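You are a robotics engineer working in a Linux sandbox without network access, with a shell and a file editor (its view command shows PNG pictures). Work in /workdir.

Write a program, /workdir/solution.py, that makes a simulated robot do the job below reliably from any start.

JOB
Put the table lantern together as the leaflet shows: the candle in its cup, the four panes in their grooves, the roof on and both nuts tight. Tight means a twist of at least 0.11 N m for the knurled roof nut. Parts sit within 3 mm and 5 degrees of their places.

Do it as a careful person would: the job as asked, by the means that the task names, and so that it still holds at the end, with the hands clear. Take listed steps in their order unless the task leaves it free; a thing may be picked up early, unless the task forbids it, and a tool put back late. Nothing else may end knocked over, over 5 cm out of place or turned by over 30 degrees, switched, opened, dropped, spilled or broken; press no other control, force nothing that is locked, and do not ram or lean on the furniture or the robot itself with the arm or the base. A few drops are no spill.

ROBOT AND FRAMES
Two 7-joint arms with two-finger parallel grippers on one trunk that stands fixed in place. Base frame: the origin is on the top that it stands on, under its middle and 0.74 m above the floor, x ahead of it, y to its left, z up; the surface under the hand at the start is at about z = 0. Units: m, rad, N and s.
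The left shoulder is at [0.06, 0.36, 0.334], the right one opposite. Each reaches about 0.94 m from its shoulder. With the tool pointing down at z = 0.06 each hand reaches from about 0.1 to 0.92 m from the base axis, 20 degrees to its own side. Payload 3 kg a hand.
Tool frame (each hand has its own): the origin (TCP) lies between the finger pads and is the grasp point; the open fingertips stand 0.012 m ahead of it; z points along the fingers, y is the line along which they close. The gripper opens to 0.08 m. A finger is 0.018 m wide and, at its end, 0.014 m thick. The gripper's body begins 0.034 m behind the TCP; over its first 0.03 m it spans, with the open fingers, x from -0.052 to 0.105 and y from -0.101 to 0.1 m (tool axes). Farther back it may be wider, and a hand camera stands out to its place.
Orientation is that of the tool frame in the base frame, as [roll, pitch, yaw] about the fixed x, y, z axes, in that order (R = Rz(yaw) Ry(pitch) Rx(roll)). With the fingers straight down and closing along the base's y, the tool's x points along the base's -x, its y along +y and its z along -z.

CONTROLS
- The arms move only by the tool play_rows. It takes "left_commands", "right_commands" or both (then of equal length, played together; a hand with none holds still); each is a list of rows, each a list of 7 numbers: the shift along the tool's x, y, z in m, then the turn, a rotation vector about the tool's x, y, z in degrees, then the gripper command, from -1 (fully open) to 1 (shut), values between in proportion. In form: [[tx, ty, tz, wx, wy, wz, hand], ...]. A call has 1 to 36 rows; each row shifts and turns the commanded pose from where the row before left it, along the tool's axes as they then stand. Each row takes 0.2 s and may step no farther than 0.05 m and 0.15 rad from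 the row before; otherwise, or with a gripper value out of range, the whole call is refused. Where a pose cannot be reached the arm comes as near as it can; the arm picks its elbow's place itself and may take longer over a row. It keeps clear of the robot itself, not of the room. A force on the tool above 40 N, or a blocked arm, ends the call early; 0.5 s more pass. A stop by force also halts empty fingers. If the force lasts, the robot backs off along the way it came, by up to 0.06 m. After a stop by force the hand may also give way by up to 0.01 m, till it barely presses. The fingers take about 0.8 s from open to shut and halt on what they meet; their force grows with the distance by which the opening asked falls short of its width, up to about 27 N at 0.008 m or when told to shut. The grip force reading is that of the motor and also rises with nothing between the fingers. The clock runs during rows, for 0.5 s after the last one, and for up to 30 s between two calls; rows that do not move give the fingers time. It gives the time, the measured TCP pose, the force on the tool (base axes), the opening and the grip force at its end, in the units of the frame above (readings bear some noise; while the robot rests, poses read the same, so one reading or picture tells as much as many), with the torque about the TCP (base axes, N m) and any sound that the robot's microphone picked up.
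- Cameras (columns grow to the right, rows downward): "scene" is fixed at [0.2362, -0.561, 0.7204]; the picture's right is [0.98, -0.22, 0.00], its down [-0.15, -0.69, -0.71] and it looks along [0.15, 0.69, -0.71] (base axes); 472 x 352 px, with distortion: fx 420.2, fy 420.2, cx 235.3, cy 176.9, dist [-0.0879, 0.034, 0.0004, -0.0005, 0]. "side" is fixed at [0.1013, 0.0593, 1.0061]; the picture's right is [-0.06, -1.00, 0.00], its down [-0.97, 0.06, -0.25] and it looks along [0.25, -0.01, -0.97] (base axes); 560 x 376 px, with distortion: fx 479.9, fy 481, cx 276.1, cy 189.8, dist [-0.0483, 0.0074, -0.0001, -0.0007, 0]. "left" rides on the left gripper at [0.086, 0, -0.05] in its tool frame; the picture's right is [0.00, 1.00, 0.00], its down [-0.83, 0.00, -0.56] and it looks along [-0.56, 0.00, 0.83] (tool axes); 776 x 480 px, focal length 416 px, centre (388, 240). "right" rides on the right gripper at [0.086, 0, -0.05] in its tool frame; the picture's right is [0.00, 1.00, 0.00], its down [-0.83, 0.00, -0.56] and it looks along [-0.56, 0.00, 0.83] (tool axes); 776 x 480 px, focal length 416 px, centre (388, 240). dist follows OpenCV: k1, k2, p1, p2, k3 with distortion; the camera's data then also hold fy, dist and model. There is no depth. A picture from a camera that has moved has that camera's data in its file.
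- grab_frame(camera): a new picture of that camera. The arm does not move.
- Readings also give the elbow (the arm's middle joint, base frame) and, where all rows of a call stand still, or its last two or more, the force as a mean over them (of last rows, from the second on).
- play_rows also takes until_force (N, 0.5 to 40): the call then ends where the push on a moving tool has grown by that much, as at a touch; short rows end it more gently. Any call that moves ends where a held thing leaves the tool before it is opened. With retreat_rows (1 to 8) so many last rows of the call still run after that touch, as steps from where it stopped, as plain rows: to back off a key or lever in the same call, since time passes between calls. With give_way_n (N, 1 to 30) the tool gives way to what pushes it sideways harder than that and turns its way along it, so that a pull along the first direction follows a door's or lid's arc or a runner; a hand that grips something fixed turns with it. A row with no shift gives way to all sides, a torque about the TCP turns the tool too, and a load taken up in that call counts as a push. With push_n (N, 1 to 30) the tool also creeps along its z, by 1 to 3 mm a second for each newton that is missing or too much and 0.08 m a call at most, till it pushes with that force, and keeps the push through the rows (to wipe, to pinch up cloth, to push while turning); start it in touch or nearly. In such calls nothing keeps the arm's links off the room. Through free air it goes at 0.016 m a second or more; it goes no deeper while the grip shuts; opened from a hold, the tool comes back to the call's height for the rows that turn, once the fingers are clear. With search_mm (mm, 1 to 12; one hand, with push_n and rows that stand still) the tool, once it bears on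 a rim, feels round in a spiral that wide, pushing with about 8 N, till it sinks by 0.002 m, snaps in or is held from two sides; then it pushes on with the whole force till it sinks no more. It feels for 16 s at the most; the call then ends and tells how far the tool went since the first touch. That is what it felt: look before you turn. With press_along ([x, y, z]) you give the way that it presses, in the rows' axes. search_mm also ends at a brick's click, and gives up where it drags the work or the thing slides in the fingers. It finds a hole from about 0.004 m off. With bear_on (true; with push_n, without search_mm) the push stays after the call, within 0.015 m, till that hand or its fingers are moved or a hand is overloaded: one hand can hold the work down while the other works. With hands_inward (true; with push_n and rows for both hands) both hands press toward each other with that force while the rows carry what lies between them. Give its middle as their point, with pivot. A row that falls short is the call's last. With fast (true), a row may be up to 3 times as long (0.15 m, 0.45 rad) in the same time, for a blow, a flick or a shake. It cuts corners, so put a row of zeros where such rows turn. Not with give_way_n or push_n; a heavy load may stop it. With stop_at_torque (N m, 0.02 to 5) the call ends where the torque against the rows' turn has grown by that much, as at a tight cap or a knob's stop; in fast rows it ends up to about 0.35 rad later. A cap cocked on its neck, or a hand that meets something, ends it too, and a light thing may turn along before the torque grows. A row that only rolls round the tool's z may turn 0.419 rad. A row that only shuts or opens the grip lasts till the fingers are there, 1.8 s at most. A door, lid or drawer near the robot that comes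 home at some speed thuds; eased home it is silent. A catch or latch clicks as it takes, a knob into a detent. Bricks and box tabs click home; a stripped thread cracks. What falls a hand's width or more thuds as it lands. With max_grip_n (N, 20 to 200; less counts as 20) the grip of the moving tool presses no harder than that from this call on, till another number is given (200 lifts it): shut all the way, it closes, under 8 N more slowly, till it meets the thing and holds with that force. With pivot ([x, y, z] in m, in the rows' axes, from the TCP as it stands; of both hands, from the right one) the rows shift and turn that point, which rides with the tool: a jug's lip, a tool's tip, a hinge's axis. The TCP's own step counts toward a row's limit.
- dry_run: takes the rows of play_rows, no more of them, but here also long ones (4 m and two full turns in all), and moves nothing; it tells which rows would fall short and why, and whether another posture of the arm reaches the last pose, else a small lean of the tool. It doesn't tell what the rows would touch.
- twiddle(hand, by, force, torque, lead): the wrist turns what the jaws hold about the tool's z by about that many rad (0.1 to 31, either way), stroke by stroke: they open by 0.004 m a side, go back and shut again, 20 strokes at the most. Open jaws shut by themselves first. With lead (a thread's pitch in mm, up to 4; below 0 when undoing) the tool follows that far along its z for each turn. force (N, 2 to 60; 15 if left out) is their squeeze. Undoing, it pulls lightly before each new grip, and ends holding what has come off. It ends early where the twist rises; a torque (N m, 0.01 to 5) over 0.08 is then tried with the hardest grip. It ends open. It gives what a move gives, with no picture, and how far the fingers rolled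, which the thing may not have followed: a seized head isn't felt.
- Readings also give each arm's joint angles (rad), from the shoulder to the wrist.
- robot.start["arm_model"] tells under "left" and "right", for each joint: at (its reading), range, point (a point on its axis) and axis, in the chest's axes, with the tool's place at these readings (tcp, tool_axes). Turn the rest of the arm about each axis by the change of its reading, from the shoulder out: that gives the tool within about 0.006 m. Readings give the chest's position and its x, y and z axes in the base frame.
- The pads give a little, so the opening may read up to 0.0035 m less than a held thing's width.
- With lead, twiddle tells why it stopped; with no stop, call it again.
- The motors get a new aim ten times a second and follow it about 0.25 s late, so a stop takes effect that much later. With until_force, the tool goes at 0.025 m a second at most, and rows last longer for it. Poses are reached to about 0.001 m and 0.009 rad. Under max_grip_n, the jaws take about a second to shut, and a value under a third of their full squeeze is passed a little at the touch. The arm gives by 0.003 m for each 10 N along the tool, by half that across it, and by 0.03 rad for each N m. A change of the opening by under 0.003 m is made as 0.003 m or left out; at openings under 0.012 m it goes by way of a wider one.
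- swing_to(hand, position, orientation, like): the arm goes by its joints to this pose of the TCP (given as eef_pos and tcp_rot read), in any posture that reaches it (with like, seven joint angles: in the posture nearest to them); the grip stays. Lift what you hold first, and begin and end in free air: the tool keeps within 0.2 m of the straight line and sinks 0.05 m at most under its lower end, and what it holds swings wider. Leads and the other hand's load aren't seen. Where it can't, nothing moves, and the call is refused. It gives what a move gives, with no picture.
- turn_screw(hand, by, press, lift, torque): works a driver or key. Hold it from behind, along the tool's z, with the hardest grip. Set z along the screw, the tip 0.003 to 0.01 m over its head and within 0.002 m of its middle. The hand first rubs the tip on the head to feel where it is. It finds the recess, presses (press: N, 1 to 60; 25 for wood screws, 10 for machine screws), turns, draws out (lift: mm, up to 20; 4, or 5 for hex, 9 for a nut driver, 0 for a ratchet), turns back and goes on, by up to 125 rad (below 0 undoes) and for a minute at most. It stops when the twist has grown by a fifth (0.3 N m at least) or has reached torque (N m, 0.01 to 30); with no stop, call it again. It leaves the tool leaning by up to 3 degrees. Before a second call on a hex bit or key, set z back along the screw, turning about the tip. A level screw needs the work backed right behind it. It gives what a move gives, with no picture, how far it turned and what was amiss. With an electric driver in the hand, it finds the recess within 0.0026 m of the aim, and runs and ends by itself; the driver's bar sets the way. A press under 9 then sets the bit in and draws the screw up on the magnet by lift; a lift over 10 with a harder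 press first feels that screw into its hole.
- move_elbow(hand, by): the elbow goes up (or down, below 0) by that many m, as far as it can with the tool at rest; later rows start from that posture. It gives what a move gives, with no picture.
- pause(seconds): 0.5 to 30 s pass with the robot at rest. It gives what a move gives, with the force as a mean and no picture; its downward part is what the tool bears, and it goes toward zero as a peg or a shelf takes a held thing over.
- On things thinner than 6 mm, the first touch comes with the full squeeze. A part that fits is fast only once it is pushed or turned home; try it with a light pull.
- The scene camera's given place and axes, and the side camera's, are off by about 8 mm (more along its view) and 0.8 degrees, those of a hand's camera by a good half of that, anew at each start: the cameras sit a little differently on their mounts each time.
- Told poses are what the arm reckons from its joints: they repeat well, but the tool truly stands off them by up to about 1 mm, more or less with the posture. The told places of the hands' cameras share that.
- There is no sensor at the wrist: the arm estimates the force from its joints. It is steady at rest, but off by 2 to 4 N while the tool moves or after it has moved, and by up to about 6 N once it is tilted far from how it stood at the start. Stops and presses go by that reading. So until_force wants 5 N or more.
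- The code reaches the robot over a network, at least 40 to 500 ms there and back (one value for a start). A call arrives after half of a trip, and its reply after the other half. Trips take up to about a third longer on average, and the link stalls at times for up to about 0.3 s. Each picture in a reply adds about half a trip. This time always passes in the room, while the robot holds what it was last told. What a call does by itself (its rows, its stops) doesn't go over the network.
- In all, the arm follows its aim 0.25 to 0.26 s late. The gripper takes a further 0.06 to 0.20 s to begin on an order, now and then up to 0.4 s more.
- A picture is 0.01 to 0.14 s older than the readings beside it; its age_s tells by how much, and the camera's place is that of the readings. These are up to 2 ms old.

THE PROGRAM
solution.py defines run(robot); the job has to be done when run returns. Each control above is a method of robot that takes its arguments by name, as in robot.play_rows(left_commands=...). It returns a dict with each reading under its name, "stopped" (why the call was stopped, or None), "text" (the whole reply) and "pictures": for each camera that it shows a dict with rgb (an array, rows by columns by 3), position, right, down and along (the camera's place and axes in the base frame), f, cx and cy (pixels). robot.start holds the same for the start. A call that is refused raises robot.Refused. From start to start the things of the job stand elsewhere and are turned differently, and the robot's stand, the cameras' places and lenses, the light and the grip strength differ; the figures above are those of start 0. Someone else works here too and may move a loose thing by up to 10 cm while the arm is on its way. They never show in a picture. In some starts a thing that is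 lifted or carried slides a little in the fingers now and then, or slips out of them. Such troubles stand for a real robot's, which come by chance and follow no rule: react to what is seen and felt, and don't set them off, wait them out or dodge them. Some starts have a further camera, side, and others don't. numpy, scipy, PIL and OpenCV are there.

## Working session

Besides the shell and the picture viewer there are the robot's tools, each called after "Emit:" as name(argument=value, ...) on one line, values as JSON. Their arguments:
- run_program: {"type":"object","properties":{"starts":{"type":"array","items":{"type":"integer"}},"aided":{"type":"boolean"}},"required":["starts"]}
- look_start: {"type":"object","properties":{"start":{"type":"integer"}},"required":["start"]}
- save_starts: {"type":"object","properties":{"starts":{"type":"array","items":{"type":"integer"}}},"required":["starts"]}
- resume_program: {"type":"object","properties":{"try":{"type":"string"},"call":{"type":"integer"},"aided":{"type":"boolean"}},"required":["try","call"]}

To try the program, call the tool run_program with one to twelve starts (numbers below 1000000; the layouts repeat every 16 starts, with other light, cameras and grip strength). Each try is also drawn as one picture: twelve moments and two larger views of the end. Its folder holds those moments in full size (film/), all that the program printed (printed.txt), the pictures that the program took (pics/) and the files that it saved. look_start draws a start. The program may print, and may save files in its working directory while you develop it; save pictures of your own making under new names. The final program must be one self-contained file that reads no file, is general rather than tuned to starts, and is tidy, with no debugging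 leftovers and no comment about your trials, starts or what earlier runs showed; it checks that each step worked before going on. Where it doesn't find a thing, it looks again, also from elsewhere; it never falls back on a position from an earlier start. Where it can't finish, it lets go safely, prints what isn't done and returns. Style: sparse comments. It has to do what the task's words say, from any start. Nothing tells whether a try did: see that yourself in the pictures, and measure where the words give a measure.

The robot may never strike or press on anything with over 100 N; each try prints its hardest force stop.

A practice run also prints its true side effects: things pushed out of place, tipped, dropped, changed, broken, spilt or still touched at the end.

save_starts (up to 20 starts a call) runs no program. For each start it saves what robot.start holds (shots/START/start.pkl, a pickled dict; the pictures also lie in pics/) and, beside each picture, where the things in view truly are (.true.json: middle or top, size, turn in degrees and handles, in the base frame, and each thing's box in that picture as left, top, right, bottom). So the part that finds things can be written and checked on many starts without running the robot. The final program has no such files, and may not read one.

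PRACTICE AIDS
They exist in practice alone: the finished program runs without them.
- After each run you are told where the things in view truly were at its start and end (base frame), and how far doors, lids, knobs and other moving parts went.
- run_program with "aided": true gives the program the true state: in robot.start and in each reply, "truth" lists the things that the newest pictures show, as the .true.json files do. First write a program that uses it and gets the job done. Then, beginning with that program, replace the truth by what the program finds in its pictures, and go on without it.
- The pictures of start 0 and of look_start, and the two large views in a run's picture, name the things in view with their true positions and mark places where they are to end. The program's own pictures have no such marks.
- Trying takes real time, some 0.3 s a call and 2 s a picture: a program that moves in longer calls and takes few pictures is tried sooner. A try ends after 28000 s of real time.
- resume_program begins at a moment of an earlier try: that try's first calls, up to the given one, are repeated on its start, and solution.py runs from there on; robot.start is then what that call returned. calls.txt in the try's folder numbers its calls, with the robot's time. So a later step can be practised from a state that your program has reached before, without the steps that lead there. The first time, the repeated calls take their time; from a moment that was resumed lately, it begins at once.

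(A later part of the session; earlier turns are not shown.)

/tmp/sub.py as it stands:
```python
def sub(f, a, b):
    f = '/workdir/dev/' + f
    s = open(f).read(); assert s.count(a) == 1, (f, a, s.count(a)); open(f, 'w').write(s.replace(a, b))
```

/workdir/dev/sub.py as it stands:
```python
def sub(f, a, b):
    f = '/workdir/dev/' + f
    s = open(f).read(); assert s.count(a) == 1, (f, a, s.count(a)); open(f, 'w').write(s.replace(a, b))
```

```bash
cd /workdir && cat dev/p0_head.py dev/p2_vision.py
```

```text
"""Assemble the table lantern: cup, candle, four panes, roof, two nuts."""
import itertools
from collections import Counter
from contextlib import contextmanager
from dataclasses import dataclass
from functools import cached_property

import cv2
import numpy as np
from numpy.linalg import inv
from scipy import ndimage
from scipy.spatial.transform import Rotation

MM = 1e-3
DEG = np.pi / 180
HANDS = ("left", "right")
SIDE = {"left": 1, "right": -1}
OTHER = {"left": "right", "right": "left"}


# ---------------------------------------------------------------- geometry

def pose(p=(0, 0, 0), R=None):
    T = np.eye(4)
    T[:3, 3] = p
    if R is not None:
        T[:3, :3] = R
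    return T


def rot(v):
    return Rotation.from_rotvec(v).as_matrix()


def rotvec(R):
    return Rotation.from_matrix(R[:3, :3]).as_rotvec()


def flat(x, y, yaw=0.0, z=0.0):
    return pose((x, y, z), rot((0, 0, yaw)))


def twist(d):
    return pose(d[:3], rot(d[3:]))


def apply(T, P):
    return np.asarray(P) @ T[:3, :3].T + T[:3, 3]


def heading(T):
    return np.arctan2(T[1, 0], T[0, 0])


def stands(T):
    return T[2, 2] > 0.7


def wrap(a, period=2 * np.pi):
    return (a + period / 2) % period - period / 2


def norm(v):
    return np.linalg.norm(v, axis=-1)


def gap(A, B):
    """Distance and angle between two poses."""
    return norm(A[:3, 3] - B[:3, 3]), norm(rotvec(inv(A) @ B))


# ------------------------------------------------------------------ vision

class Shot:
    """A hand camera's picture, with the tool pose and the opening it was taken at."""

    def __init__(self, hand, picture, tool, opening, mounts, tint):
        self.hand, self.tool, self.opening, self.mounts = hand, tool, opening, mounts
        self.f, self.centre = picture["f"], np.array([picture["cx"], picture["cy"]]) - 0.5
        rgb = np.asarray(picture["rgb"], np.float32)
        self.size = np.array(rgb.shape[1::-1])
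        self.table = table_colour(rgb, tint)  # dbg
        self.rgb = cv2.GaussianBlur(rgb / table_colour(rgb, tint), (0, 0), 0.6)

    @property
    def camera(self):
        return self.tool @ self.mounts[self.hand]

    def project(self, P):
        C = apply(inv(self.camera), P)
        return self.f * C[..., :2] / np.maximum(C[..., 2:], 1e-3) + self.centre

    def rays(self, uv):
        d = np.concatenate([(uv - self.centre) / self.f, np.ones_like(uv[..., :1])], -1)
        return d @ self.camera[:3, :3].T

    def on_plane(self, uv, z):
        d, eye = self.rays(np.asarray(uv, float)), self.camera[:3, 3]
        return eye + d * ((z - eye[2]) / d[..., 2:])

    def inside(self, uv, margin=0):
        return np.all((uv >= margin) & (uv <= self.size - 1 - margin), axis=-1)

    def sample(self, uv, image=None):
        grid = uv.reshape(-1, uv.shape[-2], 2).astype(np.float32)
        image = self.rgb if image is None else image
        out = cv2.remap(image, grid, None, cv2.INTER_LINEAR, borderMode=cv2.BORDER_REPLICATE)
        return out.reshape(uv.shape[:-1] + image.shape[2:])

    def hits(self, uv, bodies):
        """Depth and material of what each pixel shows, among the bodies and the fingers."""
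        d = self.rays(uv)
        depth, stuff = np.full(len(d), np.inf), np.zeros(len(d), int)
        for shape, T in [*bodies, (finger_shape(self.opening), self.tool)]:
            t = shape.cast(apply(inv(T), self.camera[:3, 3]), d @ T[:3, :3])
            k, t = t.argmin(1), t.min(1)
            nearer = t < depth
            depth[nearer], stuff[nearer] = t[nearer], shape.stuff[k[nearer]]
        return depth, stuff


def table_colour(rgb, tint):
    """Median of the pixels with about the table's tint, by which a picture is balanced."""
    px = rgb[::6, ::6].reshape(-1, 3) + 1
    r, g, b = (px / tint).T
    wood = (g > 0.33) & (np.abs(g / r - 1) < 0.17) & (b / g > 0.7) & (b / g < 1.16)
    return np.median(px[wood], axis=0) if wood.sum() > 50 else tint


def outline(shot, shape, T, others, step):
    """Points of the shape that the shot should show on a border between two materials."""
    eye = apply(inv(T), shot.camera[:3, 3])
    index, unit, along = shape.edges(eye, step * norm(eye - shape.centre.mean(0)) / shot.f)
    P = shape.centre[index] + shape.half[index] * unit
    W = apply(T, P)
    uv = shot.project(W)
    depth = apply(inv(shot.camera), W)[:, 2]
    tangent = shot.project(W + 1e-4 * along @ T[:3, :3].T) - uv
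    keep = (shot.inside(uv, 5) & (depth > 0.02) & (norm(tangent) * depth > 0.1e-4 * shot.f)
            & (shape.stuff[index] != UNKNOWN))
    index, P, uv, depth, tangent = (a[keep] for a in (index, P, uv, depth, tangent))
    normal = tangent[:, ::-1] * (1, -1) / norm(tangent)[:, None]
    own = shape.stuff[index]
    bodies = [(shape, T), *others]
    (d0, s0), (d1, s1) = (shot.hits(uv + k * normal, bodies) for k in (-0.7, 0.7))
    flip = s1 == own
    normal[flip] *= -1
    d_in, s_in = np.where(flip, d1, d0), np.where(flip, s1, s0)
    d_out, s_out = np.where(flip, d0, d1), np.where(flip, s0, s1)
    s_far = shot.hits(uv + 3.5 * normal, bodies)[1]
    keep = ((s_in == own) & (s_out != own) & (s_far == s_out) & (s_out != UNKNOWN)
            & (d_in > depth - 0.006) & (d_out > depth - 0.003))
    return dict(P=P[keep], uv=uv[keep], normal=normal[keep], own=own[keep])


def find_edges(shot, pts, reach):
    """Offset of the picture's edge from each outline point along its normal; NaN for none."""
    if not len(pts["uv"]):
        return np.zeros(0)
    s = np.arange(-reach - 2.5, reach + 2.6, 0.5)
    n = pts["normal"][:, None]
    line = pts["uv"][:, None] + s[:, None] * n
    side = n[..., ::-1] * (1, -1)
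    rgb = sum(shot.sample(line + k * side) for k in (-1.2, 0, 1.2)) / 3
    value = np.einsum("nsc,nc->ns", rgb, TELLS[pts["own"]])
    drop = value[:, :-4] - value[:, 4:]
    s = s[2:-2]
    peak = (drop[:, 1:-1] >= drop[:, :-2]) & (drop[:, 1:-1] > drop[:, 2:])
    within = value[:, :-6] > LEVEL[pts["own"], None]
    score = np.where(peak & within, np.minimum(drop[:, 1:-1], 0.45), 0)
    k = (score * np.exp(-0.5 * (s[1:-1] / reach) ** 2)).argmax(1)
    i = np.arange(len(k))
    a, b, c = drop[i, k], drop[i, k + 1], drop[i, k + 2]
    offset = s[k + 1] + 0.25 * (a - c) / np.minimum(a - 2 * b + c, -1e-6)
    return np.where(score[i, k] > CONTRAST[pts["own"]], offset, np.nan)


def slopes(shot, W, normal):
    """How an outline point's offset changes with a twist of the camera, in its own axes."""
    C = apply(inv(shot.camera), W)
    g = np.column_stack([normal, -(normal * C[:, :2]).sum(1) / C[:, 2]]) * shot.f / C[:, 2:]
    return np.hstack([g, np.cross(C, g)])


def adjoint(T):
    R, p = T[:3, :3], T[:3, 3]
    return np.block([[R, np.cross(p, R.T).T], [np.zeros((3, 3)), R]])


STANDING = (0.05, 0.05, 0, 0, 0, 0.3)


def fit(shots, shape, T, freedom=STANDING, others=(), reach=8, mount=False, pivot=None):
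    """Move the shape, within its freedom, onto the pictures' edges; with mount, the camera too.

    The freedom is along and about the axes of the pivot, or else the base's at the shape's middle.
    Returns the pose and the share of its outline that lies on an edge.
    """
    prior = (np.r_[freedom, np.repeat([0.005, 0.012], 3) * mount] + 1e-7) ** -2
    about = inv(T) @ (pose(apply(T, shape.centre[0])) if pivot is None else pivot)
    moved, good, count = np.zeros(12), 0, 0
    for r in [reach, *np.geomspace(reach, 2, 5), 2]:
        H, g, good, count = np.diag(prior), -prior * moved, 0, 0
        for shot in shots:
            pts = outline(shot, shape, T, others, 5)
            offset = find_edges(shot, pts, r)
            seen = ~np.isnan(offset)
            G = slopes(shot, apply(T, pts["P"][seen]), pts["normal"][seen])
            J = np.hstack([G @ adjoint(inv(shot.camera) @ T @ about), -G])
            e = offset[seen]
            w = 1 / (1 + (e / (0.4 * r)) ** 2) ** 2 / (0.5 * r) ** 2
            H, g = H + J.T @ (J * w[:, None]), g + J.T @ (w * e)
            good, count = good + (np.abs(e) < 1.3).sum(), count + len(offset)
        step = np.linalg.solve(H, g)
        moved += step
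        T = T @ about @ twist(step[:6]) @ inv(about)
        if mount:
            shots[0].mounts[shots[0].hand] = shots[0].mounts[shots[0].hand] @ twist(step[6:])
    return T, good / max(count, 15)


def ramp(x, a, b):
    return np.clip((x - a) / (b - a), 0, 1)


def likeness(shot, stuff):
    """Per pixel, from 0 to 1: how much it looks like the material."""
    r, g, b = shot.rgb.transpose(2, 0, 1) + 0.02
    if stuff == BLACK:
        return ramp(r + g, 1.0, 0.7) * ramp(b / r, 0.55, 0.8)
    if stuff == WAX:
        return ramp(b / (r + g), 0.53, 0.58) * ramp(g, 0.6, 0.85)
    if stuff == BRASS:
        return ramp(b / r, 0.72, 0.56) * ramp(g / r, 0.55, 0.72) * ramp(r, 0.3, 0.5)
    return ramp(g / r, 0.88, 0.76) * ramp(r, 0.3, 0.5) * ramp(b / r, 0.85, 0.7)


def unhidden(shot, others):
    """Quarter-size mask of the pixels that show neither the fingers nor the other bodies."""
    w, h = shot.size // 4
    pixels = np.stack(np.meshgrid(np.arange(w), np.arange(h)), -1).reshape(-1, 2) * 4 + 1.5
    hidden = np.isfinite(shot.hits(pixels, others)[0]).reshape(h, w)
    return (~ndimage.binary_dilation(hidden)).astype(np.float32)


def seen_as(shots, masks, stuff, P):
    """Likeness at points (rows by columns by 3), averaged over the shots that show them."""
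    total, count = np.zeros(P.shape[:2], np.float32), np.zeros(P.shape[:2], np.float32)
    for shot, mask in zip(shots, masks):
        uv = shot.project(P)
        shown = shot.inside(uv) * shot.sample((uv - 1.5) / 4, mask)
        total += shown * shot.sample(uv, likeness(shot, stuff))
        count += shown
    return total / np.maximum(count, 0.5)


def disc(stuff, z, inner, outer):
    return [(stuff, z, 1, lambda u, v: np.hypot(u, v) < inner),
            (stuff, z, -1, lambda u, v: np.abs(np.hypot(u, v) - outer) < 0.004)]


def slab(stuff, z, a, b):
    return [(stuff, z, 1, lambda u, v: np.abs(np.maximum(abs(u) - a, abs(v) - b) + 0.012) < 0.009),
            (stuff, z, -1, lambda u, v: np.abs(np.maximum(abs(u) - a, abs(v) - b) - 0.012) < 0.006)]


def posts(u, v):
    return (np.abs(abs(u) - 0.052) < 0.006) & (np.abs(abs(v) - 0.052) < 0.006)


def strip(z, weight, shift=0.0):
    return WAX, z, weight, lambda u, v: (abs(u) < 0.205) & (np.abs(v + 0.095 - 0.64 * z - shift) < 0.007)


@dataclass
class Kind:
    """A sort of thing: its shape, its look in level slices, the turn after which it repeats,
    the height, width and jaw opening at which it is taken, and its length if it can be stood up."""
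    name: str
    shape: Shape
    slices: list
    period: float = 0.0
    height: float = 0.0
    width: float = 0.0
    opening: float = 0.0
    length: float = 0.0

    def middle(self, T):
        return apply(T, (0, 0, self.length / 2))[:2]

    def on_side(self, x, y, yaw):
        """Its pose when it lies at that spot, with its top toward the yaw."""
        return flat(x, y, yaw) @ pose((-self.length / 2, 0, self.width / 2), rot((0, np.pi / 2, 0)))


KINDS = {k.name: k for k in (
    Kind("frame", FRAME, slab(BLACK, 0.015, 0.064, 0.064) + [(BLACK, 0.125, 0.5, posts)], np.pi / 2),
    Kind("roof", ROOF, slab(BLACK, 0.003, 0.066, 0.066), np.pi / 2, 0.047, 0.034, 0.056),
    Kind("rack", RACK, slab(WOOD, 0.022, 0.062, 0.078), np.pi),
    Kind("cup", CUP, disc(BRASS, 0.015, 0.02, 0.034), 0, 0.024, 0.044, 0.062),
    Kind("candle", CANDLE, disc(WAX, CANDLE_HEIGHT, 0.016, 0.026), 0, 0.06, 0.036, 0.056, CANDLE_HEIGHT),
    Kind("pane", PANE, [], np.pi, PANE_HEIGHT - 0.012, 0.003, 0.024),
    Kind("nut", NUT, disc(BRASS, 0.009, 0.009, 0.02), 0, 0.0155, 0.0196, 0.029, NUT_HEIGHT),
    Kind("leaflet", LEAFLET, [strip(0.008, 0.6), strip(0.008, -0.8, -0.018), strip(0.07, 0.2),
                              strip(0.14, 0.2)], 2 * np.pi))}
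LYING_CANDLE = Kind("candle", CANDLE, slab(WAX, 0.018, CANDLE_HEIGHT / 2, 0.018), np.pi)


def candidates(shots, kind, others, centre=(0.35, 0.0), radius=0.65, level=0.0):
    """Standing poses where the slices fit best, with their scores."""
    cell = 0.006 if kind.name == "leaflet" else 0.003 if kind.period else 0.002
    half = 0.24 if kind.name == "leaflet" else 0.12 if kind.period else 0.04
    ticks = np.arange(-int((radius + half) / cell), int((radius + half) / cell) + 1) * cell
    X, Y = np.meshgrid(centre[0] + ticks, centre[1] + ticks)
    masks = [unhidden(shot, others) for shot in shots]
    maps = {key: seen_as(shots, masks, key[0], np.stack([X, Y, 0 * X + key[1] + level], -1))
            for key in {s[:2] for s in kind.slices}}
    x, y = np.meshgrid(*[np.arange(-int(half / cell), int(half / cell) + 1) * cell] * 2)
    best, turn = np.full(X.shape, -9.0), np.zeros(X.shape)
    for yaw in np.arange(0, kind.period + 1e-9, 3 * DEG):
        u, v = x * np.cos(yaw) + y * np.sin(yaw), y * np.cos(yaw) - x * np.sin(yaw)
        kernels = {key: np.zeros(x.shape, np.float32) for key in maps}
        for stuff, z, weight, region in kind.slices:
            kernels[stuff, z] += weight * region(u, v) / region(u, v).sum()
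        score = sum(cv2.filter2D(maps[key], -1, kernels[key]) for key in maps)
        turn[score > best] = yaw
        best = np.maximum(best, score)
    best[np.hypot(X - centre[0], Y - centre[1]) > radius] = -9
    peaks = np.argwhere((best == ndimage.maximum_filter(best, int(half / 2 / cell) * 2 + 1))
                        & (best > 0.25))
    peaks = sorted(map(tuple, peaks), key=lambda p: -best[p])[:5]
    return [(flat(X[p], Y[p], turn[p]), best[p]) for p in peaks]


def studs_shown(shots, T):
    """How much brass the shots show at the places of the frame's studs."""
    P = apply(T, [[(s, s, STUD_TOP - 0.005) for s in (-STUD, STUD)]])
    return seen_as(shots, [unhidden(shot, ()) for shot in shots], BRASS, P).mean()


def circled(shots, T):
    """Pose of the frame in shots from around it. The error that turns with the hand goes to the mount."""
    J, seen = [1e-3 * np.eye(4)], [1e-3 * np.r_[T[:2, 3], 0, 0]]
    for shot in shots:
        for S, _ in candidates([shot], KINDS["frame"], ROBOT, T[:2, 3], 0.05)[:1]:
            J.append(np.hstack([np.eye(2), -shot.tool[:2, :2]]))
            seen.append(S[:2, 3])
    x, y, *error = np.linalg.lstsq(np.vstack(J), np.concatenate(seen), rcond=None)[0]
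    shots[0].mounts[shots[0].hand][:2, 3] += error
    T = fit(shots, FRAME, flat(x, y, heading(T)), reach=16, mount=True)[0]
    return max((T, T @ flat(0, 0, np.pi / 2)), key=lambda T: studs_shown(shots, T))


def holes_shown(shot, T):
    """How much lighter than the plate around them the shot shows the places of the roof's holes."""
    a = np.arange(12) * np.pi / 6
    rings = np.multiply.outer([0.0015, 0.0075], np.column_stack([np.cos(a), np.sin(a), 0 * a]))
    steps = []
    for s in (-STUD, STUD):
        uv = shot.project(apply(T, rings + (s, s, ROOF_PLATE / 2)))
        if shot.inside(uv).all() and np.isinf(shot.hits(uv[1], ())[0]).all():
            hole, plate = np.median(shot.sample(uv)[..., 0], axis=1)
            steps.append(hole - plate)
    return np.mean(steps or [0])


def wick_shown(shot, T):
    """How much the place of a lying candle's wick stands out from the table beside it."""
    P = [[(0, y, CANDLE_HEIGHT + z) for z in np.arange(3, 8) * MM] for y in (-0.003, 0, 0.003)]
    left, wick, right = shot.sample(shot.project(apply(T, P))).mean(1)
    return norm(2 * wick - left - right)


def resting(shot, kind, T, others):
    """Fit a thing from above, and tell apart the ways in which it may rest."""
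    ways = [T]
    if kind.name == "nut":
        (x, y), yaw = kind.middle(T), np.arctan2(T[1, 2], T[0, 2])
        ways += [flat(x, y)] + [kind.on_side(x, y, yaw + turn * DEG) for turn in range(-60, 91, 30)]
    fits = [fit([shot], kind.shape, way, others=others, reach=10) for way in ways]
    T, share = max(fits, key=lambda fitted: fitted[1] + 0.08 * (fitted is fits[0]))
    if kind.name == "roof" and T[2, 3] < FLOOR:
        T = max((T, T @ flat(0, 0, np.pi / 2)), key=lambda T: holes_shown(shot, T))
    if kind.name == "candle" and not stands(T):
        dbg('wick', [round(wick_shown(shot, S), 3) for S in (T, T @ pose((0, 0, kind.length), rot((np.pi, 0, 0))))])
        turned = T @ pose((0, 0, kind.length), rot((np.pi, 0, 0)))
        if wick_shown(shot, turned) > wick_shown(shot, T) + 0.2:
            T = turned
    return T, share


def guesses(shots, kind, others, *where):
    """The candidates, and for a candle also those on its side."""
    lying = candidates(shots, LYING_CANDLE, others, *where) if kind.name == "candle" else []
    return candidates(shots, kind, others, *where) + [
        (kind.on_side(*T[:2, 3], heading(T)), 0.65 * score) for T, score in lying]


def search(shots, kind, others):
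    """Poses of the things of this kind that the shots show, the surest first."""
    found = []
    for T, score in guesses(shots, kind, others):
        share = 1
        if kind.name != "leaflet":
            T, share = fit(shots, kind.shape, T, others=others)
        dbg('     cand', kind.name, T[:3, 3] * 1000, round(heading(T) / DEG, 1), round(score, 2), round(share, 2))
        if share > 0.4 and score * share > 0.3:
            found.append((score * share, T))
    return [T for _, T in sorted(found, key=lambda f: -f[0])]


def slid_down(shot, shape, T):
    """Pose of a gripped thing after the slide along its axis that explains its level edges best."""
    index, unit, along = shape.edges(apply(inv(T), shot.camera[:3, 3]), 0.001)
    level = (np.abs(along @ T[:3, :3].T @ shot.tool[:3, 1]) > 0.7) & (shape.stuff[index] != UNKNOWN)
    P = (shape.centre[index] + shape.half[index] * unit)[level]

    def support(T):
        W = apply(T, P)
        uv = shot.project(W)
        uv = uv[shot.inside(uv, 4) & (shot.hits(uv, [(shape, T)])[0] > apply(inv(shot.camera), W)[:, 2] - MM)]
        step = norm(np.subtract(*shot.sample(np.stack([uv + (0, 2), uv - (0, 2)])))) if len(uv) else []
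        return np.tanh(np.divide(step, 0.4)).sum() / max(len(uv), 10)

    slides = np.arange(-8, 56) * MM / 2
    scores = [support(T @ pose((0, 0, -s))) / (1 + 20 * abs(s)) + 0.06 * (s == 0) for s in slides]
    return T @ pose((0, 0, -slides[np.argmax(scores)]))


def roof_in_hand(shot, T, others):
    """Pose of the gripped roof, which may have slid and swung between the fingers."""
    options = [(0.4, T)]
    for slide in (0, 0.004, 0.008):
        seen, share = fit([shot], ROOF, T @ pose((0, 0, -slide)), (0.0015, 0.0005, 0.008, 0.035, 0.04, 0.025),
                          others, reach=16, pivot=shot.tool)
        options.append((share - 4 * slide, seen))
    return max(options, key=lambda option: option[0])[1]


def pane_corner(shot, T, corner, reach):
    """Row at which the near edge of a pane that is seen edge-on ends, or None."""
    at, inner = shot.project(apply(T, [corner, (*corner[:2], PANE_HEIGHT / 2)]))
    out = (at - inner) / norm(at - inner)
    s = np.arange(-reach, 25, 0.5)
    line = at + s[:, None] * out
    rgb = shot.sample(np.stack([line + (k, 0) for k in range(-4, 5)]))
    change = rgb[:, 6:] - rgb[:, :-6]
    if corner[2]:
        # The top face is lighter than the near one over its whole width.
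        step, ample = np.percentile(change @ (1, 1, -1), 25, axis=0), np.inf
    else:
        step, ample = norm(change[2:7].mean(0)), 0.35
    peak = (step == ndimage.maximum_filter1d(step, 9)) & (step > 0.13)
    k = (np.minimum(step, ample) * peak * np.exp(-1.7 * (s[3:-3] / reach) ** 2)).argmax()
    return line[k + 3, 1] if peak[k] else None


def pane_in_hand(shot, T, freedom, ends=(PANE_HEIGHT,), reach=60):
    """Pose of a gripped pane within its plane, from the ends of its near edge."""
    seen = fit([shot], PANE, T, (0, 0.002, 0, 0.02, 0, 0.02), reach=6, pivot=T)[0] if 0 in ends else T
    corners = [(-PANE_WIDTH / 2, 0, z) for z in ends]
    rows = [pane_corner(shot, seen, corner, reach) for corner in corners]
    prior = np.add(freedom, 1e-7) ** -2
    grip, moved = pose(shot.tool[:3, 3], T[:3, :3]), np.zeros(6)
    for _ in range(4):
        H, g = np.diag(prior), -prior * moved
        for corner, row in zip(corners, rows):
            if row is not None:
                P = apply(grip @ twist(moved) @ inv(grip) @ T, [corner])
                J = (slopes(shot, P, np.array([[0.0, 1.0]])) @ adjoint(inv(shot.camera) @ grip))[0]
                H, g = H + np.outer(J, J), g + J * (row - shot.project(P)[0, 1])
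        moved += np.linalg.solve(H, g)
    return grip @ twist(moved) @ inv(grip) @ T
```

```bash
cd /workdir/dev && python3 -c "
from sub import sub
sub('p1_shapes.py','np.maximum(half - (0.01, 0.01, 0), 0)','np.maximum(np.subtract(half, (0.01, 0.01, 0)), 0)')
" && cd .. && cat dev/p4_arm.py dev/p5_plan.py
```

```text
# -------------------------------------------------------------------- arms

DOWN = np.diag([-1.0, 1.0, -1.0])


def down(x, y, z, yaw):
    """Tool pose with the fingers straight down and the camera looking along the heading yaw."""
    return pose((x, y, z), rot((0, 0, yaw)) @ DOWN)


def raised(T, dz):
    return pose((0, 0, dz)) @ T


class Setback(Exception):
    """A step didn't work."""


class Chain:
    """Kinematics of one arm, for many postures at once."""

    def __init__(self, model, chest):
        self.at, self.limits = np.array(model["at"]), np.array(model["range"])
        self.points = apply(chest, model["point"])
        self.axes = np.array(model["axis"]) @ chest[:3, :3].T
        self.axes /= norm(self.axes)[:, None]
        self.tool = chest @ pose(model["tcp"], Rotation.from_matrix(
            np.array(model["tool_axes"]).T).as_matrix())
        self.shoulder = self.points[0]

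    def forward(self, q):
        """Tool poses, and each joint's point and axis."""
        T = np.tile(np.eye(4), (len(q), 1, 1))
        points, axes = [], []
        for p, a, turn in zip(self.points, self.axes, (q - self.at).T):
            points.append(T[:, :3, :3] @ p + T[:, :3, 3])
            axes.append(T[:, :3, :3] @ a)
            R = rot(turn[:, None] * a)
            T[:, :3, 3] = points[-1] - (T[:, :3, :3] @ R) @ p
            T[:, :3, :3] = T[:, :3, :3] @ R
        return T @ self.tool, np.stack(points, 1), np.stack(axes, 1)

    def solve(self, targets):
        """Elbow-up postures for the tool poses, and how awkward they are (inf: out of reach)."""
        targets = np.array(targets).reshape(-1, 4, 4)
        seeds = np.array([[0, -0.1, 0, 2.2, -0.25, 0.9, 0], [0, -0.1, 0, 2.2, 0.25, 0.9, 0]])
        goal = np.repeat(targets, len(seeds), axis=0)
        d = goal[:, :3, 3] - self.shoulder
        q = np.tile(seeds, (len(targets), 1))
        q[:, 0] += np.arctan2(d[:, 1], d[:, 0]) * self.axes[0, 2]
        T, _, axes = self.forward(q)
        x, want = T[:, :3, 0], goal[:, :3, 0]
        q[:, 6] = np.arctan2((np.cross(x, want) * axes[:, 6]).sum(1), (x * want).sum(1))
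        low, high = self.limits.T
        ease = np.array([0, 0, 1.0, 0, 0.5, 0, 0])
        for i in range(60):
            q[:, 6] = wrap(q[:, 6] - self.limits[6].mean()) + self.limits[6].mean()
            T, points, axes = self.forward(q)
            error = np.hstack([goal[:, :3, 3] - T[:, :3, 3], 0.3 * Rotation.from_matrix(
                goal[:, :3, :3] @ T[:, :3, :3].transpose(0, 2, 1)).as_rotvec()])
            J = np.concatenate([np.cross(axes, T[:, None, :3, 3] - points), 0.3 * axes], 2)
            beyond = q - np.clip(q, low + 0.16, high - 0.16)
            soft = (ease + 200 * (beyond != 0) * (np.arange(7) < 6)) * (1e-4 if i < 50 else 0)
            pull = np.where(beyond != 0, beyond, q) * soft
            H = J @ J.transpose(0, 2, 1) + (soft + 3e-4)[:, :, None] * np.eye(7)
            step = np.linalg.solve(H, J @ error[..., None] - pull[..., None])[..., 0]
            q += step / np.maximum(1, np.abs(step).max(1) / 0.25)[:, None]
        margin = np.minimum(q - low, high - q).min(1)
        cost = q ** 2 @ ease + 8 * np.maximum(0, 0.4 - margin) ** 2 + np.maximum(0, 1.4 - q[:, 3])
        cost[(norm(error) > 5e-4) | (margin < 0.01)] = np.inf
        best = cost.reshape(len(targets), -1).argmin(1) + len(seeds) * np.arange(len(targets))
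        return q[best], cost[best]


def camera_pose(picture):
    axes = np.column_stack([picture[k] for k in ("right", "down", "along")])
    return pose(picture["position"], Rotation.from_matrix(axes).as_matrix())


class Arms:
    """The robot's controls in terms of poses in the base frame."""

    def __init__(self, robot):
        self.robot, self.now = robot, robot.start
        chest = pose(self.now["chest position"], np.array(self.now["chest axes"]).T)
        self.chain = {h: Chain(self.now["arm_model"][h], chest) for h in HANDS}
        self.aim = {h: self.tool(h) for h in HANDS}
        self.grip = dict.fromkeys(HANDS, -1.0)
        self.told = {h: inv(self.tool(h)) @ camera_pose(self.now["pictures"][h]) for h in HANDS}
        self.mounts = {h: self.told[h].copy() for h in HANDS}
        self.tints = {}

    def tool(self, hand):
        return pose(self.now[hand + "_eef_pos"],
                    Rotation.from_euler("xyz", self.now[hand + "_tcp_rot"]).as_matrix())

    def joints(self, hand):
        return np.array(self.now[hand + "_joint angles"])

    def opening(self, hand):
        return self.now[hand + "_opening"]

    def twist(self, hand):
        return self.now[hand + "_torque"][2]

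    def call(self, control, **arguments):
        try:
            self.now = getattr(self.robot, control)(**arguments)
        except self.robot.Refused as refusal:
            raise Setback(f"{control} was refused: {refusal}") from None
        return self.now["stopped"]

    def rows(self, hand, goals, step, turn):
        rows, A = [], self.aim[hand]
        for B in goals:
            shift, spin = B[:3, 3] - A[:3, 3], rotvec(inv(A) @ B)
            n = int(max(norm(shift) / step, norm(spin) / turn)) + 1
            for i in range(n):
                local = shift @ A[:3, :3] @ rot(spin * i / n) / n
                rows.append([float(v) for v in (*local, *(spin / n / DEG), self.grip[hand])])
            A = B
        return rows

    def move(self, hand, *goals, step=0.03, turn=0.12, **options):
        """Straight lines through the goals; returns why it was stopped, if it was."""
        rows = self.rows(hand, goals, step, turn)
        for i in range(0, len(rows), 36):
            stopped = self.call("play_rows", **{hand + "_commands": rows[i:i + 36]}, **options)
            if stopped:
                break
        distance, angle = gap(self.tool(hand), goals[-1])
        arrived = not stopped and distance < 0.004 and angle < 0.03
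        self.aim[hand] = goals[-1] if arrived else self.tool(hand)
        return stopped or (None if arrived else "fell short")

    def go(self, hand, *goals, **options):
        stopped = self.move(hand, *goals, **options)
        if stopped:
            raise Setback(f"the {hand} arm stopped: {stopped}")

    def reaches(self, hand, *goals):
        rows = self.rows(hand, goals, 0.25, 1.0)
        return "fall short" not in self.robot.dry_run(**{hand + "_commands": rows})["text"]

    def swing(self, hand, goal, like=None):
        """Go by the joints; long ways in halves."""
        chain = self.chain[hand]
        if like is None:
            (like,), (cost,) = chain.solve(goal)
            if np.isinf(cost):
                raise Setback(f"a place is out of the {hand} arm's reach")
        # Up and down, the arm passes folded and turned inward, clear of what stands behind the table.
        low, high = sorted((goal[2, 3], self.aim[hand][2, 3]))
        steep = low < 0.65 and high > 0.85
        folded = np.array([-0.45 * SIDE[hand] * chain.axes[0, 2], -0.7, 0, 1.7, 0, 1.8, 0])
        half = folded if steep else (self.joints(hand) + like) / 2
        between, middle = chain.forward(half[None])[0][0], (self.aim[hand] + goal)[:3, 3] / 2
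        if steep or norm(between[:3, 3] - middle) > 0.15:
            self.swing(hand, raised(between, max(0, middle[2] - between[2, 3])), half)
            return self.swing(hand, goal, like)
        try:
            stopped = self.call(
                "swing_to", hand=hand, position=goal[:3, 3].tolist(), like=like.tolist(),
                orientation=Rotation.from_matrix(goal[:3, :3]).as_euler("xyz").tolist())
        except Setback:
            # Close to the other arm only straight rows are taken, and they may end a little short.
            dbg('swing refused')
            stopped = self.move(hand, pose(middle, between[:3, :3]), goal)
        self.aim[hand] = self.tool(hand) if stopped else goal
        if np.greater(gap(self.aim[hand], goal), (0.04, 0.2)).any():
            raise Setback(f"the {hand} arm stopped: {stopped}")

    def jaws(self, hand, opening):
        self.grip[hand] = float(np.clip(1 - opening / 0.04, -1, 1))
        row = [0.0] * 6 + [self.grip[hand]]
        self.call("play_rows", **{hand + "_commands": [row] * 2})

    def look(self, hand):
        picture = self.robot.grab_frame(camera=hand)["pictures"][hand]
        tool = camera_pose(picture) @ inv(self.told[hand])
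        # A camera's first picture is an overview, which the table fills for the most part.
        tint = self.tints.setdefault(hand, np.median(picture["rgb"], axis=(0, 1)).astype(np.float32))
        return Shot(hand, picture, tool, self.opening(hand), self.mounts, tint)

    def viewpoint(self, hand, target, yaw, pitch, distance):
        """Tool pose whose camera looks at the target, pitched down by that angle."""
        along = np.array([np.cos(yaw) * np.cos(pitch), np.sin(yaw) * np.cos(pitch), -np.sin(pitch)])
        right = np.array([-np.sin(yaw), np.cos(yaw), 0])
        axes = np.column_stack([right, np.cross(along, right), along])
        return pose(target - distance * along, axes) @ inv(self.told[hand])



# ---------------------------------------------------------------- planning

TRAVEL, CROWDED = 0.32, 0.28


@dataclass(eq=False)
class Thing:
    """A thing and its pose, which is relative to the frame or the rack where it sits in one."""
    kind: Kind
    local: np.ndarray
    on: "Thing" = None

    @property
    def T(self):
        return self.on.T @ self.local if self.on else self.local

    @property
    def body(self):
        return self.kind.shape, self.T


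def cloud(bodies):
    return np.vstack([np.zeros((0, 3))] + [apply(T, shape.points) for shape, T in bodies])


def clearance(tool, wrist, opening, points):
    """How near the hand and the wrist come to the points."""
    y = opening / 2
    # Columns along the fingers, in the tool frame: middle, half widths, front end.
    columns = [(0, 0, 0.023, 0.103, -0.034), (0, 0, 0.03, 0.098, -0.07), (0.0275, 0, 0.0795, 0.017, -0.043),
               (0, 0, 0.046, 0.026, -0.102), (0, -0.026, 0.038, 0.068, -0.102)]
    for s in (-1, 1):
        columns += [(0, s * (y + 0.0075), 0.011, 0.0075, 0.012), (0, s * (y + 0.014), 0.014, 0.014, -0.012)]
    P = apply(inv(tool), points)
    P = P[(norm(P[:, :2]) < 0.22) & (P[:, 2] < 0.05)]
    outside = [np.column_stack([np.abs(P[:, :2] - c[:2]) - c[2:4], P[:, 2] - c[4]]) for c in columns]
    Q = P - apply(inv(tool), wrist)
    outside.append(np.column_stack([norm(Q[:, :2]) - 0.085, Q[:, 2] - 0.06]))
    return min((norm(np.maximum(0, d)) + np.minimum(0, d.max(1))).min(initial=0.04) for d in outside)


def tipped(tool, angle):
    return tool @ pose(R=rot((0, angle, 0)))


def above(tool):
    return raised(tool, TRAVEL - tool[2, 3])


def facing(tool):
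    return np.arctan2(-tool[0, 1], tool[1, 1])


def grasps(thing):
    """Tool poses that take the thing from above, some leaning about the line the jaws close on.

    What lies on its side is taken leaning far toward its top, so that it can be stood up.
    """
    kind, T = thing.kind, thing.T
    if not stands(T):
        tool = tipped(down(kind.height - kind.length / 2 - 0.003, 0, 0.018, 0), 45 * DEG)
        return [flat(*kind.middle(T), np.arctan2(T[1, 2], T[0, 2]) + turn) @ tool
                for turn in ((0, np.pi) if kind.name == "nut" else (0,))]
    if kind.name == "pane":
        turns = 0, 180
        ways = [(lean, shift, rise) for rise in (0, 7) for lean, shift in ((0, 0), (12, 0), (0, 15), (0, -15))]
    else:
        turns = range(0, 360, 5)
        ways = [(lean, 0, 0) for lean in (0, -10, 10, -20, 20, -25, 33)] + [(0, -4, 0), (0, 4, 0)]
    offsets = [tipped(pose(np.array([shift - 0.2 * lean, 0, -rise - min(0.13 * abs(lean), 3)]) * MM), lean * DEG)
               for lean, shift, rise in ways]
    return [T @ down(0, 0, kind.height, turn * DEG) @ offset for turn in turns for offset in offsets]


def grip_on(thing, tool):
    """The thing's pose in the frame of the tool that grips it; all but the roof face as the tool does."""
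    kind, T = thing.kind, thing.T
    if not stands(T):
        T = kind.on_side(*kind.middle(T), facing(tool))
    elif kind.name != "roof":
        T = flat(*T[:2, 3], facing(tool), T[2, 3])
    held = inv(tool) @ T
    held[1, 3] = 0
    return held


QUARTERS = np.arange(4) * np.pi / 2
NUT_RISE = 0.0053
# Per kind its seats in the frame, and per seat the ways in which the part may face.
SEATS = {
    "cup": [[flat(0, 0, a, FLOOR) for a in QUARTERS]],
    "candle": [[flat(0, 0, a, FLOOR + CUP_FLOOR) for a in QUARTERS]],
    "pane": [[flat(0, 0, a) @ flat(0, GROOVE, b, FLOOR) for b in QUARTERS[::2]] for a in QUARTERS],
    "roof": [[flat(0, 0, a, POST_TOP) for a in QUARTERS[::2]]],
    "nut": [[flat(0, 0, a) @ flat(-STUD, -STUD, b * DEG, POST_TOP + ROOF_PLATE + NUT_RISE)
             for b in (15, 45, 75)] for a in QUARTERS[::2]]}
# How far each part travels from its first possible touch to its seat.
ENTRY = {"cup": 0.007, "candle": CUP_HEIGHT - CUP_FLOOR, "pane": POST_TOP - FLOOR,
         "roof": STUD_TOP - POST_TOP, "nut": 0.005}
```

```bash
cd /workdir && cat dev/p6_job.py; ls dev; cat dev/debug.py dev/t9.py final.py
```

```text
# ------------------------------------------------------------------- scene

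COUNT = {"frame": 1, "leaflet": 1, "rack": 1, "roof": 1, "candle": 1, "cup": 1, "nut": 2}
VIEWS = (((0.2, 0.12, 0, 92, 0.55), (0.36, 0.12, 0, 82, 0.62)),
         ((0.2, 0.24, -50, 88, 0.5), (0.42, 0.26, 0, 85, 0.5), (0.42, -0.02, -30, 85, 0.5),
          (0.14, 0.04, -110, 80, 0.5)))


class Scene:
    """What stands where, as the hands' cameras show it."""

    def __init__(self, robot):
        self.arms = Arms(robot)
        self.things = []
        self.frame = self.hand = self.load = None

    def named(self, name):
        return [thing for thing in self.things if thing.kind.name == name]

    def seated(self, name):
        return [thing for thing in self.named(name) if thing.on is self.frame]

    def loose(self, name):
        return [thing for thing in self.named(name) if thing.on is not self.frame]

    def bodies(self, *without):
        return ROBOT + [thing.body for thing in self.things if thing not in without]

    def hiding(self, *without):
        """All that may hide a thing in the working hand's picture."""
        carried = [(self.load.kind.shape, self.arms.tool(self.hand) @ self.load.local)] if self.load else []
        return self.bodies(*without) + carried

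    def park(self, hand, bearing=0.0):
        """Raise the arm out of the way, with the narrow side of its shoulder turned to that bearing."""
        chain = self.arms.chain[hand]
        turn = np.clip(bearing, -1.3, 1.3) * chain.axes[0, 2]
        q = np.array([turn, -0.35, -0.4 * turn, 0.8, 0, 1.3, 0])
        if np.abs(self.arms.joints(hand) - q).max() > 0.15:
            if norm((self.arms.aim[OTHER[hand]][:3, 3] - chain.shoulder)[:2]) < CROWDED:
                self.park(OTHER[hand])
            self.arms.swing(hand, chain.forward(q[None])[0][0], q)

    def use(self, hand, tool=None):
        """Make room for this hand, also at that pose."""
        other = OTHER[hand]
        d = np.array([1, 0]) if tool is None else (tool[:3, 3] - self.arms.chain[other].shoulder)[:2]
        if norm(d) < CROWDED:
            x, y = d - tool[:2, 1] * np.clip(d @ tool[:2, 1], -0.06, 0.06)
            self.park(other, np.arctan2(y, x))
        elif self.hand == other:
            self.park(other)
        self.hand = hand

    def overview(self, hand, views):
        self.use(hand)
        shots = []
        for x, y, yaw, pitch, distance in views:
            target = np.array([x, y * SIDE[hand], 0])
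            tool = self.arms.viewpoint(hand, target, yaw * SIDE[hand] * DEG, pitch * DEG, distance)
            try:
                self.arms.swing(hand, tool)
            except Setback:
                dbg('view refused')
                continue
            shots.append(self.arms.look(hand))
        return shots

    def calibrate(self, hand, overview):
        """Find the frame, and the camera's place on its mount by turning the hand over it."""
        arms = self.arms
        for T in [T for T, score in candidates(overview, KINDS["frame"], ROBOT)[:2] if score > 0.85]:
            yaws = wrap(heading(T), np.pi / 2) - SIDE[hand] * np.array([0, 80, 160, 220]) * DEG
            arms.swing(hand, down(*T[:2, 3], TRAVEL, yaws[0]))
            shots = []
            for yaw in yaws:
                arms.go(hand, down(*T[:2, 3], 0.22, yaw), turn=0.14)
                shots.append(arms.look(hand))
            arms.go(hand, above(arms.aim[hand]))
            T, share = fit(shots + overview, FRAME, circled(shots, T), reach=5, mount=True)
            dbg('calibrated', hand, T[:3, 3] * 1000, heading(T) / DEG, share, arms.mounts[hand][:3, 3] * 1000, [round(studs_shown(shots, T @ flat(0, 0, a)), 2) for a in (0, np.pi / 2)])
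            if share > 0.7:
                self.frame = Thing(KINDS["frame"], T)
                return True
            arms.mounts[hand] = arms.told[hand].copy()
        return False

    def survey(self):
        for hand in HANDS:
            self.arms.go(hand, raised(self.arms.aim[hand], max(0.02, 0.4 - self.arms.aim[hand][2, 3])))
            self.park(hand)
        shots = []
        for hand in HANDS:
            for views in VIEWS * 2:
                overview = self.overview(hand, views)
                if self.calibrate(hand, overview):
                    break
            else:
                raise Setback("the frame wasn't found")
            shots += overview
        self.things = [self.frame]
        self.discover(shots)

    def discover(self, shots):
        """Add the things that are missing, where the shots show them."""
        for name, count in COUNT.items():
            missing = count - len(self.named(name))
            for T in search(shots, KINDS[name], self.bodies())[:missing] if missing else ():
                thing = Thing(KINDS[name], T)
                self.things.append(thing)
                dbg('found', name, T[:3, 3] * 1000, round(heading(T) / DEG, 1))
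                if name == "rack":
                    self.things += [Thing(KINDS["pane"], pose((0, y, SLOT_FLOOR)), thing)
                                    for y in SLOTS[len(self.seated("pane")):]]

    def find(self, name):
        for views in VIEWS:
            for hand in sorted(HANDS, key=lambda hand: hand != self.hand):
                if not self.loose(name):
                    self.discover(self.overview(hand, views))
        if not self.loose(name):
            raise Setback(f"no {name} was found")

    def track(self, thing, shot):
        """Fit a thing on the table anew, around its place if it was moved; tells whether it is there.

        A covered frame is followed by its roof.
        """
        top = next((roof for roof in self.named("roof") if roof.on is thing), thing)
        kind, level, before = top.kind, POST_TOP * (top is not thing), thing.local

        def places():
            yield before
            others = self.hiding(thing, *(part for part in self.things if part.on is thing))
            for T, _ in guesses([shot], kind, others, before[:2, 3], 0.13, level):
                turn = heading(before) - heading(T)
                yield T @ flat(0, 0, turn - wrap(turn, kind.period)) if kind.period else T

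        best, place = 0.5, before
        for thing.local in places():
            T, share = resting(shot, kind, raised(thing.local, level), self.hiding(top))
            dbg('track', thing.kind.name, T[:3, 3] * 1000, round(heading(T) / DEG, 2), 'moved', (T[:3, 3] - before[:3, 3]) * 1000, round(share, 2))
            if share > best:
                best, place = share, raised(T, -level)
            if best > 0.7:
                break
        thing.local = place
        return place is not before

    def agreement(self, thing, shot):
        """The share of the thing's outline near which the shot shows an edge; 1 where it is out of view."""
        offsets = find_edges(shot, outline(shot, *thing.body, self.hiding(thing), 3), 4)
        return np.isfinite(offsets).mean() if len(offsets) > 25 else 1

    def watch(self, target, glimpse):
        """Look at the target and bring it and its neighbours up to date; they must have stayed.

        What shows only in a glimpse is fitted anew only where it has clearly moved.
        """
        shot, before = self.arms.look(self.hand), {thing: thing.T for thing in self.things if not thing.on}
        if not (glimpse and self.agreement(target, shot) > 0.75 or self.track(target, shot)):
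            if target is not self.frame:
                self.things = [thing for thing in self.things if target not in (thing, thing.on)]
            raise Setback(f"the {target.kind.name} isn't where it was")
        for thing, T in before.items():
            if thing is not target and gap(T, target.T)[0] < 0.25 and self.agreement(thing, shot) < 0.3:
                self.track(thing, shot)
            if np.greater(gap(T, thing.T), (0.012, 0.5)).any():
                raise Setback(f"the {thing.kind.name} rests otherwise than expected")
        return shot
base.py
d2.py
d3.py
d4.py
debug.py
dims.py
l1.py
l10.py
l11.py
l12.py
l13.py
l14.py
l15.py
l16.py
l17.py
l18.py
l19.py
l2.py
l20.py
l21.py
l22.py
l23.py
l24.py
l25.py
l26.py
l27.py
l28.py
l29.py
l3.py
l30.py
l31.py
l32.py
l33.py
l34.py
l35.py
l36.py
l37.py
l38.py
l39.py
l4.py
l40.py
l41.py
l42.py
l43.py
l5.py
l6.py
l7.py
l8.py
l9.py
lib.py
old
p0_head.py
p1_shapes.py
p2_vision.py
p4_arm.py
p5_plan.py
p6_job.py
p7_work.py
p8_run.py
rep.py
slips.sh
st.py
state.py
sub.py
sum.py
t1.py
t10.py
t11.py
t12.py
t13.py
t2.py
t3.py
t4.py
t5.py
t6.py
t7.py
t8.py
t9.py
tw.py
v1.py
v10.py
v11.py
v12.py
v13.py
v2.py
v3.py
v4.py
v5.py
v6.py
v7.py
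v8.py
v9.py

# ---- DEV ONLY ----
import pickle
np.set_printoptions(precision=2, suppress=True, linewidth=200)
LOG = []
_dbg = []
def dbg(*a):
    _dbg.append(' '.join(str(x) for x in a))
_look, _call, _init = Arms.look, Arms.call, Arms.__init__
class _Spy:
    def __init__(s, robot): s._r = robot; s.n = 0; s.pic = None
    def __getattr__(s, k):
        v = getattr(s._r, k)
        if k in ('start', 'Refused'): return v
        def f(**a):
            s.n += 1
            r = v(**a)
            if k == 'grab_frame': s.pic = r
            return r
        return f
def _i(self, robot):
    _init(self, _Spy(robot))
def _l(self, hand, *a, **k):
    sh = _look(self, hand, *a, **k); r = self.robot.pic; p = r['pictures'][hand]
    import inspect
    tag = '/'.join(f.function for f in inspect.stack()[1:4][::-1])
    LOG.append(dict(hand=hand, pic={k: v for k, v in p.items() if k != 'rgb'}, jpg=cv2.imencode('.jpg', np.asarray(p['rgb']), [cv2.IMWRITE_JPEG_QUALITY, 98, cv2.IMWRITE_JPEG_SAMPLING_FACTOR, cv2.IMWRITE_JPEG_SAMPLING_FACTOR_444])[1] if KEEP_RGB else None, tool=sh.tool.copy(), opening=sh.opening, truth=r.get('truth'), tag=tag, call=self.robot.n, time=self.now['time'], mounts={h: m.copy() for h, m in self.mounts.items()}, told=self.told, tint=self.tints[hand]))
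    sh.number = len(LOG) - 1
    dbg(f'   pic {sh.number} call {self.robot.n} {hand} {tag}')
    return sh
def _c(self, control, **a):
    st = _call(self, control, **a)
    h = a.get('hand') or ('left' if 'left_commands' in a else 'right')
    T = self.tool(h)
    opts = {k: v for k, v in a.items() if not k.endswith('commands') and k not in ('hand', 'position', 'orientation', 'like')}
    dbg(f'   [{self.robot.n} {self.now["time"]}] {control} {h} {opts or ""} p', T[:3, 3] * 1000, 'r', rotvec(T[:3, :3] @ DOWN) / DEG, 'F', np.array(self.now[h + '_contact_force']), 'M', self.now[h + '_torque'], 'open', self.opening(h), self.now[h + '_gripper_force'], 'q', self.joints(h), st or '')
    extra = [l for l in self.now['text'].split('\n') if not l.startswith(('time', 'left_', 'right_', 'chest', 'left joints', 'right joints'))]
    if extra: dbg('      >>', extra)
    return st
KEEP_RGB = True
Arms.__init__, Arms.look, Arms.call = _i, _l, _c
def save_log():
    pickle.dump(LOG, open('log.pkl', 'wb'))
    open('debug.txt', 'w').write('\n'.join(_dbg) + '\n')
import base64
def snap(J, name, **extra):
    A = J.arms
    st = dict(mounts=A.mounts, told=A.told, aim=A.aim, grip=A.grip, busy=J.busy, call=A.robot.n, chain={h: vars(A.chain[h]) for h in HANDS},
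              things=[(t.kind.name, t.T, J.seated.get(t)) for t in J.things], extra=extra)
    open(f'state_{name}.txt', 'w').write(base64.b64encode(pickle.dumps(st)).decode())
    dbg('SNAP', name, 'call', A.robot.n)
def restore(robot, text):
    st = pickle.loads(base64.b64decode(text))
    def init(self, robot):
        self.robot, self.now = _Spy(robot), robot.start
        self.robot.n = st['call']
        self.chain = {h: Chain.__new__(Chain) for h in HANDS}
        for h in HANDS: vars(self.chain[h]).update(st['chain'][h])
        self.mounts, self.told, self.aim, self.grip = st['mounts'], st['told'], st['aim'], st['grip']
    Arms.__init__ = init
    J = Job(robot); J.busy = st['busy']
    for n, T, S in st['things']:
        t = Thing(KINDS[n], T); J.things.append(t)
        if S is not None: J.seated[t] = S
        if n == 'frame': J.frame = t
    return J, st['extra']
_run = run
def run(robot):
    try:
        _run(robot)
    finally:
        save_log()
import glob,re,sys
src=''.join(open(f).read() for f in sorted(glob.glob('/workdir/dev/p[0-9]*.py')))
src=''.join(l for l in src.splitlines(True) if 'dbg' not in l)
src=re.sub(r'\n+(# -{10,} \w+)\n+',r'\n\n\n\1\n\n',src)
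open(sys.argv[1] if sys.argv[1:] else '/workdir/solution.py','w').write(src)
compile(src,'s','exec')
```

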